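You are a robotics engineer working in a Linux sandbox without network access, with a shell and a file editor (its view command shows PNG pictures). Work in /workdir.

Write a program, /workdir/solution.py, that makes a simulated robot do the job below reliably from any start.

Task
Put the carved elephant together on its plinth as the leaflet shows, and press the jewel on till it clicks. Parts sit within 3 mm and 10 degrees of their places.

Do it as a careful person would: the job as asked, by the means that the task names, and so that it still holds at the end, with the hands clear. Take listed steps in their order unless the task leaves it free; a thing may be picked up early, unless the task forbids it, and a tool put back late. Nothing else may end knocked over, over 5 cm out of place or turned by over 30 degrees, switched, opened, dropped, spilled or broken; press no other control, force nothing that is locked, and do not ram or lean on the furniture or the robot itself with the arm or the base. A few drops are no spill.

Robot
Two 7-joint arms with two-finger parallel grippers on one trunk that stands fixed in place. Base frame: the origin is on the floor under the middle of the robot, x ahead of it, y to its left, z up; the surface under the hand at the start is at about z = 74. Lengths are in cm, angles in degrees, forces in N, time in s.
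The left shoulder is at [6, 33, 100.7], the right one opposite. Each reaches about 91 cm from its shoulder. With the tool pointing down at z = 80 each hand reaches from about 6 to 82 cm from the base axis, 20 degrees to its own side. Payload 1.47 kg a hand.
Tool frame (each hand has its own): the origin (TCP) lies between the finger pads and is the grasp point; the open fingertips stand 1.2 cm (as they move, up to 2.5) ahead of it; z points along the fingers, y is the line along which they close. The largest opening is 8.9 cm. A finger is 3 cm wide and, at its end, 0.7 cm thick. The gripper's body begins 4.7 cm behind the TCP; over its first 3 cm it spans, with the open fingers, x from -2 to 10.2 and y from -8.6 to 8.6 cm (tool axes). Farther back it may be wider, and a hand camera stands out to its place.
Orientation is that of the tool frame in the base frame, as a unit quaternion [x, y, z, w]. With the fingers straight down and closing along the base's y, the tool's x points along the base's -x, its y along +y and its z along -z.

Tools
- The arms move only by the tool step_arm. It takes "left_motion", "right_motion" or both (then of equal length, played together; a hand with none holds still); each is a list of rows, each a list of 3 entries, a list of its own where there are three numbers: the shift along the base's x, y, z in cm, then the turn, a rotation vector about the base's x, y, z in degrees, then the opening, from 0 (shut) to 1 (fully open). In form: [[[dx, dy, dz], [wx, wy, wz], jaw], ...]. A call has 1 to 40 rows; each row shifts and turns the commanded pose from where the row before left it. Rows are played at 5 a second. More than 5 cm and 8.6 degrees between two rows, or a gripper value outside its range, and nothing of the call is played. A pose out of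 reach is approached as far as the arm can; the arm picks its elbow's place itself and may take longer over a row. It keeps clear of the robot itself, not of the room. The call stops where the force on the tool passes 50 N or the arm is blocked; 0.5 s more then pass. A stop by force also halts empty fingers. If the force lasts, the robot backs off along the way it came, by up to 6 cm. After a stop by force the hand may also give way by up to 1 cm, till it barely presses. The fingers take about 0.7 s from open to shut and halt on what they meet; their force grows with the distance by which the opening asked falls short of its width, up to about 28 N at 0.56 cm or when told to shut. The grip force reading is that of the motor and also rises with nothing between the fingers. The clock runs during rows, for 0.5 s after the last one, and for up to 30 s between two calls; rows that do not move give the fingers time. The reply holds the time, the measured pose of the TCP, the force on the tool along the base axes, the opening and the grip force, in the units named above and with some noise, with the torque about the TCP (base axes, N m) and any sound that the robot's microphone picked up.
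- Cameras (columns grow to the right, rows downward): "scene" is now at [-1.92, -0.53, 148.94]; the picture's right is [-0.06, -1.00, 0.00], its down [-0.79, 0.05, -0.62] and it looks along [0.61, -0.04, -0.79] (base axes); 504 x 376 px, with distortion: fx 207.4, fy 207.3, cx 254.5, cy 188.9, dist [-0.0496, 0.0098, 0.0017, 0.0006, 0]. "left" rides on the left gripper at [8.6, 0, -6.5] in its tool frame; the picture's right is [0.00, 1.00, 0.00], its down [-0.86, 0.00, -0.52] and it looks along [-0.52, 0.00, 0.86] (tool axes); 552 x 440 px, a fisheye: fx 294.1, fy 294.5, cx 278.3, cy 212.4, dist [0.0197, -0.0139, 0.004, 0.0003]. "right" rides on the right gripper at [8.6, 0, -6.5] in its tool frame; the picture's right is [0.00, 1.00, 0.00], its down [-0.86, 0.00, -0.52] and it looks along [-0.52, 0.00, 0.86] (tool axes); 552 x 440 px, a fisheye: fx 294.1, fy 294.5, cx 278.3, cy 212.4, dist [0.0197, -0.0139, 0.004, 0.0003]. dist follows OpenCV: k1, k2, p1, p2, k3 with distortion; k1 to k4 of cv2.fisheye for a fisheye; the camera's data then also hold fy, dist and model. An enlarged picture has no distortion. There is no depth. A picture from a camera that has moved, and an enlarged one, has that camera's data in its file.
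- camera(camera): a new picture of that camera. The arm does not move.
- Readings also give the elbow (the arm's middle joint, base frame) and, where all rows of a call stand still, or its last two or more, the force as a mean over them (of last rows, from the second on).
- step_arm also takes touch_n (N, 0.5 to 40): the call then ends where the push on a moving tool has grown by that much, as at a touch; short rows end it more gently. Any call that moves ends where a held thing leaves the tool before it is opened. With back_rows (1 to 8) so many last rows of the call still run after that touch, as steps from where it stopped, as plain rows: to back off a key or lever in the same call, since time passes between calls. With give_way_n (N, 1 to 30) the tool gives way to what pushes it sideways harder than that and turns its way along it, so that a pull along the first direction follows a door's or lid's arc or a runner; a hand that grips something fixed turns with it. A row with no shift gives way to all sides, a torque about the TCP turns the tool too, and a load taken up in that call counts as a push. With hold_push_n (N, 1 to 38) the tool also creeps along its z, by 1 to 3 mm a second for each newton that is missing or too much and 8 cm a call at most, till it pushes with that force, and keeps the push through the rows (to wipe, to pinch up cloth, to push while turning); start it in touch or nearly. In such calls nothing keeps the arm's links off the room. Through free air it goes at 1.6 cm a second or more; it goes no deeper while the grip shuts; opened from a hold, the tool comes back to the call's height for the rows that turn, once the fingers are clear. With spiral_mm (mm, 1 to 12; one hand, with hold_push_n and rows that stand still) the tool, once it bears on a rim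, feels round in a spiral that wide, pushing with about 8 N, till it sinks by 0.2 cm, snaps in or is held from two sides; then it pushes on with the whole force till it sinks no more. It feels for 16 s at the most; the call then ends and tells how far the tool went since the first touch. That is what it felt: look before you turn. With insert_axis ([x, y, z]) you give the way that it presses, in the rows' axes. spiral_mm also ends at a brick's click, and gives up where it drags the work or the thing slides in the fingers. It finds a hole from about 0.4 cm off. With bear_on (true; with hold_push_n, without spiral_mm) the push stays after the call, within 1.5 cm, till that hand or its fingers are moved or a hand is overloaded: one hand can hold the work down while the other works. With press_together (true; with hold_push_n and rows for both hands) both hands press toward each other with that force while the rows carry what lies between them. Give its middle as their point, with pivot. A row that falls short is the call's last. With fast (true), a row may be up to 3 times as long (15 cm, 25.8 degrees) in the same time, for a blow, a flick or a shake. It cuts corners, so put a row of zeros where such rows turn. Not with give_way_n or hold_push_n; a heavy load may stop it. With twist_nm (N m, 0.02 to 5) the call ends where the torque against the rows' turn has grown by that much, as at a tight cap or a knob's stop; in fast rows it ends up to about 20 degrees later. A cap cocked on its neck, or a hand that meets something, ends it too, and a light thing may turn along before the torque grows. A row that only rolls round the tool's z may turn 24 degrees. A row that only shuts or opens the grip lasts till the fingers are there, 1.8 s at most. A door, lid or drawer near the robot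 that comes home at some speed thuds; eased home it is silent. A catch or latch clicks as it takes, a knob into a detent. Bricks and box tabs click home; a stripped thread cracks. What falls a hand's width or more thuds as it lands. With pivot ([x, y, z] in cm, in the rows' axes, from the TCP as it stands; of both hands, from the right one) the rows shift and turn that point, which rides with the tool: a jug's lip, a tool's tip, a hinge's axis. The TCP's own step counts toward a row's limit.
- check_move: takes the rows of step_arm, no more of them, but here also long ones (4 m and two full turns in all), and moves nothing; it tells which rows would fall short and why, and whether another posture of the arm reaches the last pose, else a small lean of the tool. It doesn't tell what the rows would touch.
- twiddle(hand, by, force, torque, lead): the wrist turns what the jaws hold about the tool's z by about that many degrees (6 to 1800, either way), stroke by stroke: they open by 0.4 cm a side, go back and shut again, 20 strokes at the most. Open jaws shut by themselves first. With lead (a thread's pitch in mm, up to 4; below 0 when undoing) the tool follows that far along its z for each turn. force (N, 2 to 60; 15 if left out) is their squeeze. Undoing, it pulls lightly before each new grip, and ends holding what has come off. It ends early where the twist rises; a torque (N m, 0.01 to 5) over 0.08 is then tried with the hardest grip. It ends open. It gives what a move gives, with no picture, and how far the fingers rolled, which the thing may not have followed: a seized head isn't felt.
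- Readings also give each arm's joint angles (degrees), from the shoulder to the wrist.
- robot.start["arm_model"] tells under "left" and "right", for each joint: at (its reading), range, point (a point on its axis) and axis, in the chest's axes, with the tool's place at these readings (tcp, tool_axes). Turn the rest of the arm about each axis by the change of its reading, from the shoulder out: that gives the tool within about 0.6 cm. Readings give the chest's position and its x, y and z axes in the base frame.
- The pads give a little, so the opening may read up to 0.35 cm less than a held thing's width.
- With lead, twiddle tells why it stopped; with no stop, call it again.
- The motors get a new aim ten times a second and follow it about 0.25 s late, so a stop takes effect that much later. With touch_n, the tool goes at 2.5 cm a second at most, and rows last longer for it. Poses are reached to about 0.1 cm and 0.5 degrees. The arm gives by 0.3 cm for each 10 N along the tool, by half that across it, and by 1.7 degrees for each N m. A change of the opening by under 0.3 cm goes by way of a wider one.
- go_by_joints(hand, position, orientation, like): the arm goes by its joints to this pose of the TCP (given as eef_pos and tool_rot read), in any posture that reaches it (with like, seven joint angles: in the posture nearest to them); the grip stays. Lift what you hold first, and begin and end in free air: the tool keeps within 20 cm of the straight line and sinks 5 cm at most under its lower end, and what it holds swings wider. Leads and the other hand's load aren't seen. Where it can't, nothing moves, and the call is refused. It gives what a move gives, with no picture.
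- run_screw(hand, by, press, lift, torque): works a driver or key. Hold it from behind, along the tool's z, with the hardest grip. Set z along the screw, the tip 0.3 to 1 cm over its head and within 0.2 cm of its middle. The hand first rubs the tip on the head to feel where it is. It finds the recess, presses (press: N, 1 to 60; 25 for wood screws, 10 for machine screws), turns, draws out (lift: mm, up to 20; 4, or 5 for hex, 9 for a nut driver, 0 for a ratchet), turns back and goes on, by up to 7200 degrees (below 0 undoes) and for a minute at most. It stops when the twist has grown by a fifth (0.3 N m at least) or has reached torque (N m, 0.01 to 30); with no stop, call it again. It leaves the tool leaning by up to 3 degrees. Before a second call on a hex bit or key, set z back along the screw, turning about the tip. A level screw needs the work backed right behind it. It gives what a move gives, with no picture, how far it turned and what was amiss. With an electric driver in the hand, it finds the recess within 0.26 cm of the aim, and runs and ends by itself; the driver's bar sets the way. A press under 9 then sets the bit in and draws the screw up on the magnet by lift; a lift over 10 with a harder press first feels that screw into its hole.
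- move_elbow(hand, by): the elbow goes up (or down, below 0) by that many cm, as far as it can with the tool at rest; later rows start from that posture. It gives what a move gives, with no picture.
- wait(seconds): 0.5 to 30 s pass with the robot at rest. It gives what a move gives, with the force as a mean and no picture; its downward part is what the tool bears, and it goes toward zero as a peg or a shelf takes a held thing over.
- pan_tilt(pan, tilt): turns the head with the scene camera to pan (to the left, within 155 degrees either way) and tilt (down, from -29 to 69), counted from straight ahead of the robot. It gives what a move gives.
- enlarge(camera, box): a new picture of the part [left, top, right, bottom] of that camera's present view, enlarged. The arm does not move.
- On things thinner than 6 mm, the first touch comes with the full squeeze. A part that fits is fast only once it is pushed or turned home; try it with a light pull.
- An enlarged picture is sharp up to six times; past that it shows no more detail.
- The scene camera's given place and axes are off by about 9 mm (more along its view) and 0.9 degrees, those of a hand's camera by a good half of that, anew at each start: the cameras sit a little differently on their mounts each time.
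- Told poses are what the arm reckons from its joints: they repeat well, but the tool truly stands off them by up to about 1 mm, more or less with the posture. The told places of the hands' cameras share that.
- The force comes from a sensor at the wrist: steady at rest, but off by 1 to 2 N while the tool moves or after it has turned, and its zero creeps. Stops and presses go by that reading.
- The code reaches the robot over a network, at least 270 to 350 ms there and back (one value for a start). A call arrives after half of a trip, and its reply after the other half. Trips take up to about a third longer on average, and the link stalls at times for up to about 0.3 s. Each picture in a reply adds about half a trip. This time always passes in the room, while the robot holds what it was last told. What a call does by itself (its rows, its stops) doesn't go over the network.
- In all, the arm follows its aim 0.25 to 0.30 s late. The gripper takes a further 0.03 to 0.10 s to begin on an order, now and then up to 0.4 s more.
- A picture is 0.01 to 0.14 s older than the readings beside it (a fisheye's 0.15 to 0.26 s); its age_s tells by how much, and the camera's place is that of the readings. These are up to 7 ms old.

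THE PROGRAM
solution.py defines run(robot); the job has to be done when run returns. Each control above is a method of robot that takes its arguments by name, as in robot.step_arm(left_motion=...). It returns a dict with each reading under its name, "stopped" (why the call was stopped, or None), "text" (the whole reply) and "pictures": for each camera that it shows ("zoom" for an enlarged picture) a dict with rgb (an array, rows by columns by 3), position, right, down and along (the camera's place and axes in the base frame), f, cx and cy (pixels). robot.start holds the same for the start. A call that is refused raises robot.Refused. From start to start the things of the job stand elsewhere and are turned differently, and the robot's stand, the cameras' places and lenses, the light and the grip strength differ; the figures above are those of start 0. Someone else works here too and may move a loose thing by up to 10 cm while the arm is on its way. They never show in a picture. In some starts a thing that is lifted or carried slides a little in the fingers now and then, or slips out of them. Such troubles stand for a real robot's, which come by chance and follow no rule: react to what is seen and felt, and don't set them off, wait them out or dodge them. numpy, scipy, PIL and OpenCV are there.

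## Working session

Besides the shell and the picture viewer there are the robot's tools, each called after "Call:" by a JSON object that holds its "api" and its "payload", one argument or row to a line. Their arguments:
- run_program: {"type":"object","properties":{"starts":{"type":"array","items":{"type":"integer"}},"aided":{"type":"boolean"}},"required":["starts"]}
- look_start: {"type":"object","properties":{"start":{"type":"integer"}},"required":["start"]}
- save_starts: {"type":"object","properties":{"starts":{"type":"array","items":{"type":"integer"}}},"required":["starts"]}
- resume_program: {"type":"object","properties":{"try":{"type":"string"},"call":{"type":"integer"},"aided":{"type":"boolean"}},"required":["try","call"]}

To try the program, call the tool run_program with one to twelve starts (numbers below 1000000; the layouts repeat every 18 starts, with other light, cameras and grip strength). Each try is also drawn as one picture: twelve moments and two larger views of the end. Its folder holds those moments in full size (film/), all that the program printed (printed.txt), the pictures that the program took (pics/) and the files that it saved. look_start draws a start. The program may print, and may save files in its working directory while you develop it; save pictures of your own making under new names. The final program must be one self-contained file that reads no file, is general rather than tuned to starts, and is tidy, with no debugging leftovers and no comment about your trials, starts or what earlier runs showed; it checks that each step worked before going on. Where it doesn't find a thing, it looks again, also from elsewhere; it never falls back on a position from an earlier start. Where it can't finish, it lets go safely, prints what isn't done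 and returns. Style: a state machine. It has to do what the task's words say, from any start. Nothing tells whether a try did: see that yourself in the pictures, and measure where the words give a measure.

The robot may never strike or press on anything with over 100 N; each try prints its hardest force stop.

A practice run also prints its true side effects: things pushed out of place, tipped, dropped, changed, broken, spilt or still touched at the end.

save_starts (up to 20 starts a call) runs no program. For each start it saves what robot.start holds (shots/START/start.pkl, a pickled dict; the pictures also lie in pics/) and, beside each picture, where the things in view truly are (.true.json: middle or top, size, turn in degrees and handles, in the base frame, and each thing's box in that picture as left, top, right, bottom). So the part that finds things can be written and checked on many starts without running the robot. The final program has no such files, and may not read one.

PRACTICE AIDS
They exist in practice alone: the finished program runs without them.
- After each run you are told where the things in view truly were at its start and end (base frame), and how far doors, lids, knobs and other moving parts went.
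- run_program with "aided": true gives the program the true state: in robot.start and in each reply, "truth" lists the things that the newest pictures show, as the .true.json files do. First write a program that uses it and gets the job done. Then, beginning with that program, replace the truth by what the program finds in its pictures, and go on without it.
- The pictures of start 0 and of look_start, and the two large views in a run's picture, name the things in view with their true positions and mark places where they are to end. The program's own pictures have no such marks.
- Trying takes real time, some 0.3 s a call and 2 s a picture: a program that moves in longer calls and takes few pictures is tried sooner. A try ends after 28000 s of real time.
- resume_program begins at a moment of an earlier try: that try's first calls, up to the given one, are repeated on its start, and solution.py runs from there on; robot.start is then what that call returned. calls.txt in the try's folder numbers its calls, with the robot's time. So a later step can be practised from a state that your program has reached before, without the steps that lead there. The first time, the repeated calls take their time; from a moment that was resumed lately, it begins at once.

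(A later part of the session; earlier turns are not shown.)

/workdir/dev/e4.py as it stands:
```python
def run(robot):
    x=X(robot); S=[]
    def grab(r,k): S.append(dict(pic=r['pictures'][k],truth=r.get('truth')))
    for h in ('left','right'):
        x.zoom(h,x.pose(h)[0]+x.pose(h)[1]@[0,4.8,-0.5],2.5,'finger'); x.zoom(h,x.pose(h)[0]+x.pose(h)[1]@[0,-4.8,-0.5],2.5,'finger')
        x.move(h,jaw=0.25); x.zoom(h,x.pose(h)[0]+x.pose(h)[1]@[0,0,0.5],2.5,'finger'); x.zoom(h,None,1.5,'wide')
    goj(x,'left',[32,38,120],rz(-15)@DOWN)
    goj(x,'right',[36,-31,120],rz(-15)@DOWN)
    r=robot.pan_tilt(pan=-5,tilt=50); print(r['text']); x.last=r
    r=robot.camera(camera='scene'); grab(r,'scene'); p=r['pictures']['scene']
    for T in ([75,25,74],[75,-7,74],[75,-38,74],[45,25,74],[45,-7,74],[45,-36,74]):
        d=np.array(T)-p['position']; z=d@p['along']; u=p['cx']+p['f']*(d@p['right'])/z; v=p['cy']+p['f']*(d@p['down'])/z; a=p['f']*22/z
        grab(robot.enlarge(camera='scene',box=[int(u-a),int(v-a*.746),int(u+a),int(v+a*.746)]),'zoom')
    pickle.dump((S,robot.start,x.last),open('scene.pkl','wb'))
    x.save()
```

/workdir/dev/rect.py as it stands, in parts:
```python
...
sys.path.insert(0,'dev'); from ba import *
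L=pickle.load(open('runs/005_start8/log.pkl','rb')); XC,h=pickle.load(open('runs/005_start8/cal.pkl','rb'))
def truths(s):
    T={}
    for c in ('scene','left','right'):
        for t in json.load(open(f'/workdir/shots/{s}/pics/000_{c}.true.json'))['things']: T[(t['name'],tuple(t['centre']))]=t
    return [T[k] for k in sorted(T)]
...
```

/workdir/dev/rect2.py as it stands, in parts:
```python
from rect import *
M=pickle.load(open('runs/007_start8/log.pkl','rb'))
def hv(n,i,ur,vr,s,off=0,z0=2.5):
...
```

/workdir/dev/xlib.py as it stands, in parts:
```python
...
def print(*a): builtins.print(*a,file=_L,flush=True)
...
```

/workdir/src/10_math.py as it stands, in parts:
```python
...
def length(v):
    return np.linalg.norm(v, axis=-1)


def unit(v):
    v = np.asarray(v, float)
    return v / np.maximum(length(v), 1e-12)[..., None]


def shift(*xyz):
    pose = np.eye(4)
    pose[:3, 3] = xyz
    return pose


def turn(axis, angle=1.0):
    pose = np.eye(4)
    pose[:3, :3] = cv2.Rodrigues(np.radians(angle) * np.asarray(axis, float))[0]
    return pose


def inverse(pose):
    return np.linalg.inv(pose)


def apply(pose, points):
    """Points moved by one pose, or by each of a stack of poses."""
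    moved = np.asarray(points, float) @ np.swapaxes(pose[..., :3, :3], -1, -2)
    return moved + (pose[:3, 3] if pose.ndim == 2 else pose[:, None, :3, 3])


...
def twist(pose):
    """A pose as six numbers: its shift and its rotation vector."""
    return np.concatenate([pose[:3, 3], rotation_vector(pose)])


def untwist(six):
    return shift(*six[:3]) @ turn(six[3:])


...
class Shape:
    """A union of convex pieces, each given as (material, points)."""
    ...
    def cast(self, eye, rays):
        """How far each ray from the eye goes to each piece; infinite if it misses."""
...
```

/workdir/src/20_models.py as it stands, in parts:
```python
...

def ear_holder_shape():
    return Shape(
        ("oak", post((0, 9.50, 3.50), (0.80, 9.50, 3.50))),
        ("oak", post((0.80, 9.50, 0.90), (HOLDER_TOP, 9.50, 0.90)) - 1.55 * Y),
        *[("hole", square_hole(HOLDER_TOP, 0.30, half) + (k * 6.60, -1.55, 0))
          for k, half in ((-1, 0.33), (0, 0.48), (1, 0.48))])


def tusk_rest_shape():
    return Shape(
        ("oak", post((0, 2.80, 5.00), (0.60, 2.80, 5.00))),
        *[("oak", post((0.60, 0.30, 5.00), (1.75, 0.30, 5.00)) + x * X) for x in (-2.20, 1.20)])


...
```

```bash
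cd /workdir
cat > src/30_vision.py <<'EOF'
# ------------------------------------------------------------------ vision

# How light, red and yellow each material looks beside the table top.
LOOKS = {
    "table": (0, 0, 0), "room": (-0.1, -0.3, -0.45), "paper": (0.4, -0.35, -0.45),
    "red": (-0.6, 1.2, -0.1), "cloth": (-0.4, 2.2, -0.4), "gold": (0, 0.35, 1.2),
    "pale": (0.05, 0, 0.1), "ivory": (0.3, -0.15, -0.2), "oak": (-0.35, 0.2, 0.1),
    "dark": (-0.8, -0.1, -0.5), "black": (-1.5, -0.4, -0.5), "hole": (-2.2, 0.5, 0),
}
CHANNELS = np.array([[1 / 3, 1 / 3, 1 / 3], [2.5, -2.5, 0], [0, 1.5, -1.5]], np.float32)


class Thing:
    """Something with a pose relative to its parent.  Without a shape it is a bare frame."""

    def __init__(self, name, shape=None, local=np.eye(4), parent=None):
        self.name, self.shape, self.local, self.parent = name, shape, local, parent

    @property
    def pose(self):
        return self.local if self.parent is None else self.parent.pose @ self.local

    @property
    def centre(self):
        return apply(self.pose, self.shape.centre)

    def put(self, pose, parent=None):
        self.parent, self.local = parent, pose if parent is None else inverse(parent.pose) @ pose

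    def rides_on(self, other):
        return self is other or (self.parent is not None and self.parent.rides_on(other))


@dataclass
class Outline:
    """Sample points on the visible edges of a thing."""
    points: np.ndarray
    pixels: np.ndarray
    normals: np.ndarray
    contrasts: np.ndarray
    edges: np.ndarray
    share: float


def edge_evidence(steps, contrasts):
    """Strength of colour steps, chiefly of those that go the expected way."""
    trust = 0.8 * np.minimum(1, length(contrasts) / 0.7)
    return trust * np.maximum(0, (steps * unit(contrasts)).sum(-1)) + (1 - trust) * length(steps)


class View:
    """A picture without distortion, with the robot's state at that moment.

    The lens rides on a frame whose told pose may be a little off: by the wobble.
    """

    def __init__(self, lens, focal, centre, size, rgb=None, frozen=None, spheres=None, wobble=None):
        self.lens, self.focal, self.centre, self.size = lens, focal, np.array(centre), np.array(size)
        self.rgb, self.frozen = rgb, frozen or {}
        self.spheres = np.zeros((0, 4)) if spheres is None else spheres
        self.wobble = wobble or Thing("wobble")

    @cached_property
    def colours(self):
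        return np.log(cv2.GaussianBlur(self.rgb.astype(np.float32), (0, 0), 0.8) + 14) @ CHANNELS.T

    def chain(self, thing):
        """The pose of a thing in this picture, and those of the frames that carry it."""
        if thing is None:
            return np.eye(4), {}
        pose, frames = self.chain(thing.parent)
        pose = frames[thing] = pose @ self.frozen.get(thing, thing.local)
        if thing is self.lens.parent:
            pose = frames[self.wobble] = pose @ self.wobble.local
        return pose, frames

    def pose(self, thing=None):
        return self.chain(thing or self.lens)[0]

    def project(self, points):
        seen = apply(inverse(self.pose()), points)
        return self.centre + self.focal * seen[..., :2] / np.maximum(seen[..., 2:], 1e-3)

    def contains(self, pixels, margin=3):
        return ((pixels > margin) & (pixels < self.size - 1 - margin)).all(-1)

    def scale(self, point):
        """Pixels per cm at a point."""
        return self.focal / max(apply(inverse(self.pose()), point)[2], 2)

    def behind_robot(self, points):
        eye = self.pose()[:3, 3]
        spheres = self.spheres[length(self.spheres[:, :3] - eye) > self.spheres[:, 3] + 2]
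        along = unit(points - eye) @ (spheres[:, :3] - eye).T
        aside = length(spheres[:, :3] - eye) ** 2 - along ** 2
        return ((aside < spheres[:, 3] ** 2) & (along > 0) & (along < length(points - eye)[:, None])).any(1)

    def outline(self, thing, scene, spacing=6):
        shape, pose, eye = thing.shape, self.pose(thing), self.pose()[:3, 3]
        ends, faces, owner = shape.edges
        facing = faces[..., :3] @ apply(inverse(pose), eye) + faces[..., 3] > 0
        sharp = (faces[:, 0, :3] * faces[:, 1, :3]).sum(1) < 0.62
        edges = np.flatnonzero((facing[:, 0] != facing[:, 1]) | (facing.all(1) & sharp))
        first, last = (apply(pose, shape.points[ends[edges, k]]) for k in (0, 1))
        runs = self.project(last) - self.project(first)
        lengths = np.minimum(length(runs), 3000) + 1e-9
        stations = np.arange(spacing / 2, lengths.sum(), spacing)
        rows = np.searchsorted(np.cumsum(lengths), stations)
        left = (np.cumsum(lengths)[rows] - stations) / lengths[rows]
        points, edges = last[rows] + (first - last)[rows] * left[:, None], edges[rows]
        pixels, normals = self.project(points), unit(runs[rows, ::-1] * (1, -1))
        outward = self.project(points + 0.01 * faces[edges, :, :3].sum(1) @ pose[:3, :3].T) - pixels
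        normals *= np.where((normals * outward).sum(1) < 0, -1, 1)[:, None]

        rays, depth = unit(points - eye), length(points - eye)
        gap, beyond = np.full(len(rays), np.inf), np.full(len(rays), "room", "U5")
        material, crease, own = shape.materials[owner[edges]], facing[edges].all(1), None
        for other in [thing] + [t for t in scene if t is not thing]:
            back = inverse(self.pose(other))
            middle = apply(self.pose(other), other.shape.centre) - eye
            near = np.flatnonzero(middle @ middle - (rays @ middle) ** 2 < other.shape.radius ** 2 + 0.1)
            near = near if own is None else near[own[near]]
            if len(near):
                hits = other.shape.cast(apply(back, eye), rays[near] @ back[:3, :3].T) - depth[near, None]
                if other is thing:
                    hits[np.arange(len(near)), owner[edges[near]]] = np.inf
                closer = hits.min(1) < gap[near]
                gap[near[closer]] = hits.min(1)[closer]
                beyond[near[closer]] = other.shape.materials[hits.argmin(1)[closer]]
            if other is thing:
                own = (gap > -0.06) & ((beyond != material) | (gap > np.where(crease, 0.05, 0.5)))
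        keep = own & (gap > -0.12) & self.contains(pixels) & ~self.behind_robot(points)
        contrasts = np.array([np.subtract(LOOKS[b], LOOKS[m]) for m, b in zip(material[keep], beyond[keep])])
        contrasts = contrasts.reshape(-1, 3) * (~crease | (material == "hole"))[keep, None]
        return Outline(points[keep], pixels[keep], normals[keep], contrasts, edges[keep],
                       keep.sum() / max(own.sum(), 1))

    def edges_across(self, outline, reach):
        """Offsets (pixels) and strengths of the picture's edges across each sample."""
        offsets = np.arange(-int(reach) - 3, int(reach) + 4)
        spots = outline.pixels[:, None] + outline.normals[:, None] * offsets[:, None]
        along = outline.normals[:, None, ::-1] * (1, -1)
        profile = sum(cv2.remap(self.colours, (spots + k * along).astype(np.float32), None, cv2.INTER_LINEAR,
                                borderMode=cv2.BORDER_REPLICATE) for k in (-2, 0, 2)) / 3
        evidence = edge_evidence(profile[:, 3:] - profile[:, :-3], outline.contrasts[:, None])
        before, here, after = evidence[:, :-2], evidence[:, 1:-1], evidence[:, 2:]
        peak = (here > before) & (here >= after)
        fine = np.where(peak, 0.5 * (before - after) / np.minimum(before + after - 2 * here, -1e-6), 0)
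        return offsets[1:-4] + 1.5 + fine, here * peak

    def support(self, thing, scene):
        """How well the picture bears out a thing's pose (0 to 1), and the share of it in sight."""
        outline = self.outline(thing, scene, 4)
        if len(outline.points) < 6:
            return 0.0, 0.0
        blur = 0.8 + 0.025 * self.scale(outline.points.mean(0))
        offsets, strength = self.edges_across(outline, 3 * blur)
        needed = 0.04 + 0.08 * np.minimum(length(outline.contrasts), 1.5)[:, None]
        found = np.minimum(strength / needed / 2, 1) * np.exp(-0.5 * (offsets / blur) ** 4)
        return found.max(1).mean(), outline.share


class Slack:
    """How far a frame may be from a given local pose: six deviations, in the axes of `frame`."""

    def __init__(self, thing, deviations, local=None, frame=np.eye(4)):
        self.thing, self.frame = thing, frame
        self.deviations = np.repeat(deviations, 3) if len(deviations) == 2 else np.array(deviations)
        self.rest = (thing.local if local is None else local) @ frame

    def offset(self):
        return twist(inverse(self.rest) @ self.thing.local @ self.frame)

    def move(self, six):
        self.thing.local = self.thing.local @ self.frame @ untwist(six) @ inverse(self.frame)


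def sensitivity(view, thing, outline, slacks):
    """By how many pixels each sample moves across its edge for each freedom of the slacks."""
    camera, carrying_lens = view.chain(view.lens)
    carrying_thing = view.chain(thing)[1]
    seen = apply(inverse(camera), outline.points)
    lean = -(outline.normals * seen[:, :2]).sum(1) / seen[:, 2]
    pull = np.column_stack([outline.normals, lean]) * view.focal / seen[:, 2:] @ camera[:3, :3].T
    table = np.zeros((len(pull), len(slacks), 6))
    for column, slack in enumerate(slacks):
        for sign, frames in ((1, carrying_thing), (-1, carrying_lens)):
            if slack.thing in frames:
                frame = frames[slack.thing] @ slack.frame
                force = pull @ frame[:3, :3]
                moment = np.radians(np.cross(apply(inverse(frame), outline.points), force))
                table[:, column] += sign * np.hstack([force, moment])
    return table.reshape(len(pull), -1)


def match(views, things, slacks, scene, reach):
    """Moves the slack frames till the things' outlines lie on edges, sought within reach (cm)."""
    stiffness = np.concatenate([slack.deviations for slack in slacks]) ** -2.0
    for span in np.geomspace(reach, 0.08, 2 + (reach > 0.15) + (reach > 0.6)):
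        terms = []
        for view, thing in itertools.product(views, things):
            outline = view.outline(thing, scene, np.clip(view.scale(view.pose(thing)[:3, 3]) / 6, 3, 8))
            if len(outline.points) > 3:
                scale = view.scale(outline.points.mean(0))
                offsets, strength = view.edges_across(outline, 2 + span * scale)
                terms.append((sensitivity(view, thing, outline, slacks), offsets,
                              np.minimum(strength, 0.7) ** 2, scale))
        start = np.concatenate([slack.offset() for slack in slacks])
        step = np.zeros(len(start))
        for fraction in np.geomspace(0.5, 0.15, 7):
            matrix, vector = np.diag(stiffness), -stiffness * start
            for table, offsets, strength, scale in terms:
                blur = 0.6 + fraction * span * scale
                odds = strength * np.exp(-0.5 * ((offsets - (table @ step)[:, None]) / blur) ** 2)
                total = odds.sum(1) + 1e-12
                weighted = table.T * total / (total + 0.01) / (1 + (0.04 + 0.5 * fraction * span) * scale) ** 2
                matrix = matrix + weighted @ table
                vector = vector + weighted @ ((odds * offsets).sum(1) / total)
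            step = np.linalg.solve(matrix, vector)
        for slack, six in zip(slacks, step.reshape(-1, 6)):
            slack.move(six)


def support(views, thing, scene):
    """Support for a thing's pose over several views, and the largest share of it in sight."""
    scores, shares = np.array([view.support(thing, scene) for view in views]).T
    return scores @ shares / max(shares.sum(), 1e-9), shares.max()


EOF
cat > dev/dv.py <<'EOF'
"""dev helpers: load the sources into one namespace"""
import glob,pickle,json,time,sys,re,os
for _f in sorted(glob.glob('/workdir/src/*.py')): exec(compile(open(_f).read(),_f,'exec'))
np.set_printoptions(suppress=True,precision=2,linewidth=200)
def truths(s):
    T={}
    for c in ('scene','left','right'):
        for t in json.load(open(f'/workdir/shots/{s}/pics/000_{c}.true.json'))['things']: T[(t['name'],tuple(t['centre']))]=t
    return [T[k] for k in sorted(T)]
def told(z):
    P=shift(*z['position']); P[:3,:3]=Rotation.from_matrix(np.array([z['right'],z['down'],z['along']]).T).as_matrix(); return P
def PR(pr):
    P=shift(*pr[0]); P[:3,:3]=pr[1]; return P
def draw(view,things,scene,sc=1,gain=1.5,txt='',spacing=4):
    im=(255*(view.rgb[...,::-1]/255)**(1/gain)).astype(np.uint8); im=cv2.resize(im,None,fx=sc,fy=sc,interpolation=cv2.INTER_AREA if sc<1 else cv2.INTER_CUBIC)
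    for t in things:
        o=view.outline(t,scene,spacing/sc)
        for p,c in zip((o.pixels+.5)*sc,o.contrasts): im[int(p[1]),int(p[0])]=(0,255,0) if c.any() else (255,255,0)
    cv2.putText(im,txt,(3,12),0,0.42,(0,255,255),1)
    return im
def sheet(ims,cols,f='/workdir/v/a.png'):
    h=max(i.shape[0] for i in ims); w=max(i.shape[1] for i in ims); M=np.zeros(((len(ims)+cols-1)//cols*h,cols*w,3),np.uint8)
    for k,i in enumerate(ims): M[k//cols*h:k//cols*h+i.shape[0],k%cols*w:k%cols*w+i.shape[1]]=i
    cv2.imwrite(f,M)
EOF
cat > dev/tune.py <<'EOF'
"""fits the float literals of src/20_models.py to the photo tour"""
exec(open('/workdir/dev/dv.py').read())
SRC='/workdir/src/20_models.py'
L=pickle.load(open('runs/005_start8/log.pkl','rb')); M=pickle.load(open('runs/007_start8/log.pkl','rb')); XC,_=pickle.load(open('runs/005_start8/cal.pkl','rb'))
mounts=[inverse(PR(l['pose']))@told(l['pic']) for l in L]
MOUNT=shift(*np.mean([m[:3,3] for m in mounts],0)); MOUNT[:3,:3]=Rotation.from_matrix([m[:3,:3] for m in mounts]).mean().as_matrix()
print(MOUNT.round(4).tolist())
def tipz(w): return 1.2-4.204+np.sqrt(5.5**2-(3.5465-(8.89-w)/2)**2)
T=truths(8); things=[]
def mk(kind,local,parent=None):
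    t=Thing(kind,globals()[kind+'_shape'](),local,parent); things.append(t); return t
def tp(n,i=0,yaw=0):
    t=[t for t in T if t['name'].endswith(n)][i]; return shift(*t['centre'][:2],74)@turn(Z,t['yaw']+yaw)
H={}; slacks=[]
for h in('left','right'):
    tool=Thing('tool'); lens=Thing('lens',None,MOUNT@untwist(np.r_[XC[h][:3],np.degrees(XC[h][3:6])]),tool)
    H[h]=tool,lens,[mk('finger',np.eye(4),tool) for s in SIDES]; slacks.append(Slack(lens,(.3,.3)))
def fing(h,w): return {f:turn(Z,180*k)@shift(0,w/2,tipz(w)) for k,f in enumerate(H[h][2])}
def mv(l):
    z=l['pic']; tool,lens,_=H[l['hand']]
    v=View(lens,z['f'],(z['cx']-.5*0,z['cy']-.5*0),z['rgb'].shape[1::-1],z['rgb'],{tool:told(z)@inverse(MOUNT),**fing(l['hand'],l['width'])}); v.tag=l['tag']
    return v
table=Thing('table',Shape(('table',box((27,91),(-49,41),(70,73.9)))))
P=dict(head=tp('head')@shift(-1.85,0,0),tusk=tp('tusk')@shift(-1.58,0,1.72)@turn(Y,89),tail=tp('tail')@shift(1.0,1.38,.55)@turn(X,-90),ear=tp('ear')@shift(0,-1.5,5.22)@turn(X,-3),
 leg=tp('leg',1)@shift(0,0,1),jewel=tp('jewel'),plinth=tp('plinth'),body=tp('body')@shift(-1.9,0,0),saddle=tp('saddle')@shift(0,0,3.05),cup=tp('cup'))
S={k:mk(k,p) for k,p in P.items()}
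S['ear_holder']=mk('ear_holder',tp('holder',0,180)); S['tusk_rest']=mk('tusk_rest',shift(52.7,-40.7,74)@turn(Z,-101)); S['ear2']=mk('ear',tp('ear',1)@shift(0,-1.5,5.22)@turn(X,-3)); S['tusk2']=mk('tusk',tp('tusk',1)@shift(-1.58,0,1.72)@turn(Y,89))
groups=[]
for k,t in S.items():
    fr=inverse(t.pose)@shift(*t.pose[:3,3]); loose=k[:4] in('tail','tusk','ear','ear2') and '_' not in k
    slacks.append(Slack(t,(.1,.1,.1,2,2,2) if loose else (.1,.1,.01,.02,.02,2),frame=fr))
for l in L:
    k=l['tag'].split('_')[0]; v=mv(l); ts=[S[k]]+{'ear':[S['ear2'],S['ear_holder']],'tusk':[S['tusk2'],S['tusk_rest']]}.get(k,[])
    if 'wide' in l['tag']: ts=ts+H[l['hand']][2]
    groups.append((v,ts,[table,*S.values(),*H[l['hand']][2]],[Slack(v.wobble,(.04,.06))]))
for k in ('tusk','head','jewel','leg','cup','body','saddle'):
    sh=[l for l in M if l['tag']==k+'_shut'][0]; h=sh['hand']; tool=H[h][0]
    t=mk(k,inverse(PR(sh['pose']))@P[k],tool); slacks.append(Slack(t,(.2,3))); w=[l for l in M if l['tag']==k+'_own'][0]['width']
    for l in M:
        v=mv(l)
        if l['tag']==k: v.frozen.update({tool:PR(l['other']),**fing(h,w)})
        if l['tag'] in(k,k+'_own'): groups.append((v,[t]+H[h][2],[t,table]+H[h][2],[Slack(v.wobble,(.06,.08))]))
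        if l['tag']==k+'_pre': groups.append((v,[S[k]]+H[h][2],[table,*S.values()]+H[h][2],[Slack(v.wobble,(.04,.06))]))
slacks+=[g[3][0] for g in groups]
text=open(SRC).read(); parts=re.split(r'(\d+\.\d+)',text); p0=np.array([float(x) for x in parts[1::2]]); p=p0.copy()
def source(p,fmt='%.6f'):
    q=list(parts); q[1::2]=[(fmt%x if x>=0 else '('+fmt%x+')') for x in p]; return ''.join(q)
kinds=sorted({t.name for t in things})
def build(p):
    ns=dict(globals()); exec(source(p),ns); return {k:ns[k+'_shape']() for k in kinds}
sig=np.where(p0>20,3,np.where(abs(p0-2.8)<1e-6,.25,.08)); sig[[i for i in range(len(p)) if re.search(r'(holder|rest)_shape(?!.*def )',''.join(parts[:2*i+1]),re.S)]]=.4
for span in eval(sys.argv[1]):
    B=build(p); D={k:np.zeros((len(B[k].points),3,len(p)),np.float32) for k in kinds}
    for i in range(len(p)):
        q=p.copy(); q[i]+=1e-3; Bi=build(q)
        for k in kinds: D[k][:,:,i]=(Bi[k].points-B[k].points)*1e3
    for t in things: t.shape=B[t.name]
    terms=[]
    for v,ts,scene,_ in groups:
        for t in ts:
            o=v.outline(t,scene,5)
            if len(o.points)<4: continue
            act=[i for i,s in enumerate(slacks) if s.thing in v.chain(t)[1] or s.thing in v.chain(v.lens)[1]]
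            J=sensitivity(v,t,o,[slacks[i] for i in act]+[Slack(t,(1,1))]); pull=J[:,-6:-3]
            e=t.shape.edges[0][o.edges]; a,b=t.shape.points[e[:,0]],t.shape.points[e[:,1]]; lam=(length(apply(inverse(v.pose(t)),o.points)-a)/length(b-a))[:,None,None]
            used=np.flatnonzero(np.abs(D[t.name]).max((0,1))>1e-6); Dk=D[t.name][:,:,used]
            Jp=np.einsum('ni,nij->nj',pull,Dk[e[:,0]]*(1-lam)+Dk[e[:,1]]*lam); sc=v.scale(o.points.mean(0)); off,st=v.edges_across(o,2+span*sc)
            terms.append((np.r_[np.concatenate([np.arange(6*i,6*i+6) for i in act]),6*len(slacks)+used],np.hstack([J[:,:-6],Jp]),off,np.minimum(st,.7)**2,sc))
    K=np.r_[np.concatenate([s.deviations for s in slacks]),sig]**-2.; x0=np.r_[np.concatenate([s.offset() for s in slacks]),p-p0]; x=0*x0
    for fr in np.geomspace(.5,.2,5):
        A=np.diag(K); b=-K*x0
        for idx,J,off,st,sc in terms:
            blur=.6+fr*span*sc; od=st*np.exp(-.5*((off-(J@x[idx])[:,None])/blur)**2); tot=od.sum(1)+1e-12
            W=J.T*tot/(tot+.01)/(1+(.03+.5*fr*span)*sc)**2; A[np.ix_(idx,idx)]+=W@J; b[idx]+=W@((od*off).sum(1)/tot)
        x=np.linalg.solve(A,b)
    for s,six in zip(slacks,x[:6*len(slacks)].reshape(-1,6)): s.move(six)
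    p=p+x[6*len(slacks):]; print(span,abs(x[6*len(slacks):]).mean(),flush=True)
B=build(p)
for t in things: t.shape=B[t.name]
open('v/models_tuned.py','w').write(source(p,'%.2f'))
for h in H: print(h,twist(inverse(MOUNT)@H[h][1].local))
print('wobble',np.std([g[3][0].offset() for g in groups],0).round(3).tolist())
for a,b in(('ear','ear_holder'),('ear2','ear_holder'),('tusk','tusk_rest'),('tusk2','tusk_rest')): print(a,twist(inverse(S[b].pose)@S[a].pose))
print('tail',twist(inverse(tp('tail'))@S['tail'].pose))
R={}
for v,ts,scene,_ in groups:
    s=v.support(ts[0],scene)[0]; R.setdefault(ts[0].name,[]).append((s,draw(v,ts,scene,txt='%s %.2f'%(v.tag,s))))
for k in R: print(k,np.array([r[0] for r in R[k]]))
pickle.dump(R,open('v/tuned.pkl','wb'))
EOF
time python3 dev/tune.py "[.4,.3,.25,.2,.15,.1,.08,.06]"; python3 - <<'EOF'
exec(open('/workdir/dev/dv.py').read())
R=pickle.load(open('v/tuned.pkl','rb'))
sheet([R[k][i][1] for k,i in (('head',2),('head',6),('head',-2),('body',2),('ear',2),('ear',9),('tusk',2),('tusk',4),('plinth',3))],3)
EOF
```

```text
[[0.0002, -0.8559, -0.5171, 8.634], [1.0, 0.0001, 0.0002, 0.005], [-0.0001, -0.5171, 0.8559, -6.4325], [0.0, 0.0, 0.0, 1.0]]
0.4 0.07586660731778168
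0.3 0.029213708483218484
0.25 0.016469617515932334
0.2 0.013805579387815271
0.15 0.015261674910163597
0.1 0.018211932423699794
0.08 0.0118029567105693
0.06 0.009420081651637437
left [ 0.08 -0.12  0.59  0.27  0.09  0.65]
right [ 0.11 -0.02  1.21  0.2   0.57 -0.09]
wobble [0.04, 0.024, 0.054, 0.02, 0.028, 0.015]
ear [ 0.   -1.59  5.17 -2.67  0.12 -0.07]
ear2 [ 6.56 -1.59  5.17 -2.61 -0.54  0.66]
tusk [-1.48 -2.46  1.75 -0.16 88.8  -0.2 ]
tusk2 [-1.48  2.47  1.74  0.26 88.93  0.27]
tail [  0.99   1.34   0.61 -89.98  -3.71  -3.59]
head [0.88 0.87 0.92 0.86 0.92 0.79 0.88 0.86 0.89 0.87 0.84 0.86 0.9 ]
tusk [1.   0.99 0.94 0.97 0.93 0.79 0.95 0.97 0.98 0.94 0.99 0.85 0.96 0.81 0.99 0.89]
tail [0.9  0.86 0.89 0.91 0.9  0.84 0.92]
ear [0.82 0.7  0.87 0.88 0.84 0.82 0.88 0.87 0.92 0.91 0.89]
leg [0.73 0.74 0.95 0.94 0.84 0.72 0.94 0.95 0.74 0.68 0.87 0.81 0.75 0.92 0.83]
jewel [1.   0.81 1.   0.97 0.97 0.9  0.99 0.98 0.98 0.86 0.97 0.96 0.91 0.82 0.85 0.92]
plinth [0.91 0.91 0.66 0.69 0.69 0.69 0.58 0.85 0.87 0.7  0.71 0.6  0.68 0.72 0.7  0.54 0.63]
body [0.9  0.83 0.81 0.8  0.77 0.6  0.83 0.86 0.76 0.7  0.75 0.8  0.7  0.62 0.8  0.84 0.7  0.86 0.87]
saddle [0.99 0.73 0.97 0.97 0.96 0.77 0.95 0.97 0.97 0.83 0.92 0.91 0.92 0.94 0.77 0.99 0.97]
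cup [0.98 0.91 0.97 0.81 0.82 0.85 0.48 0.88 0.9 ]
real	1m2.952s
user	1m17.039s
sys	0m2.065s
```

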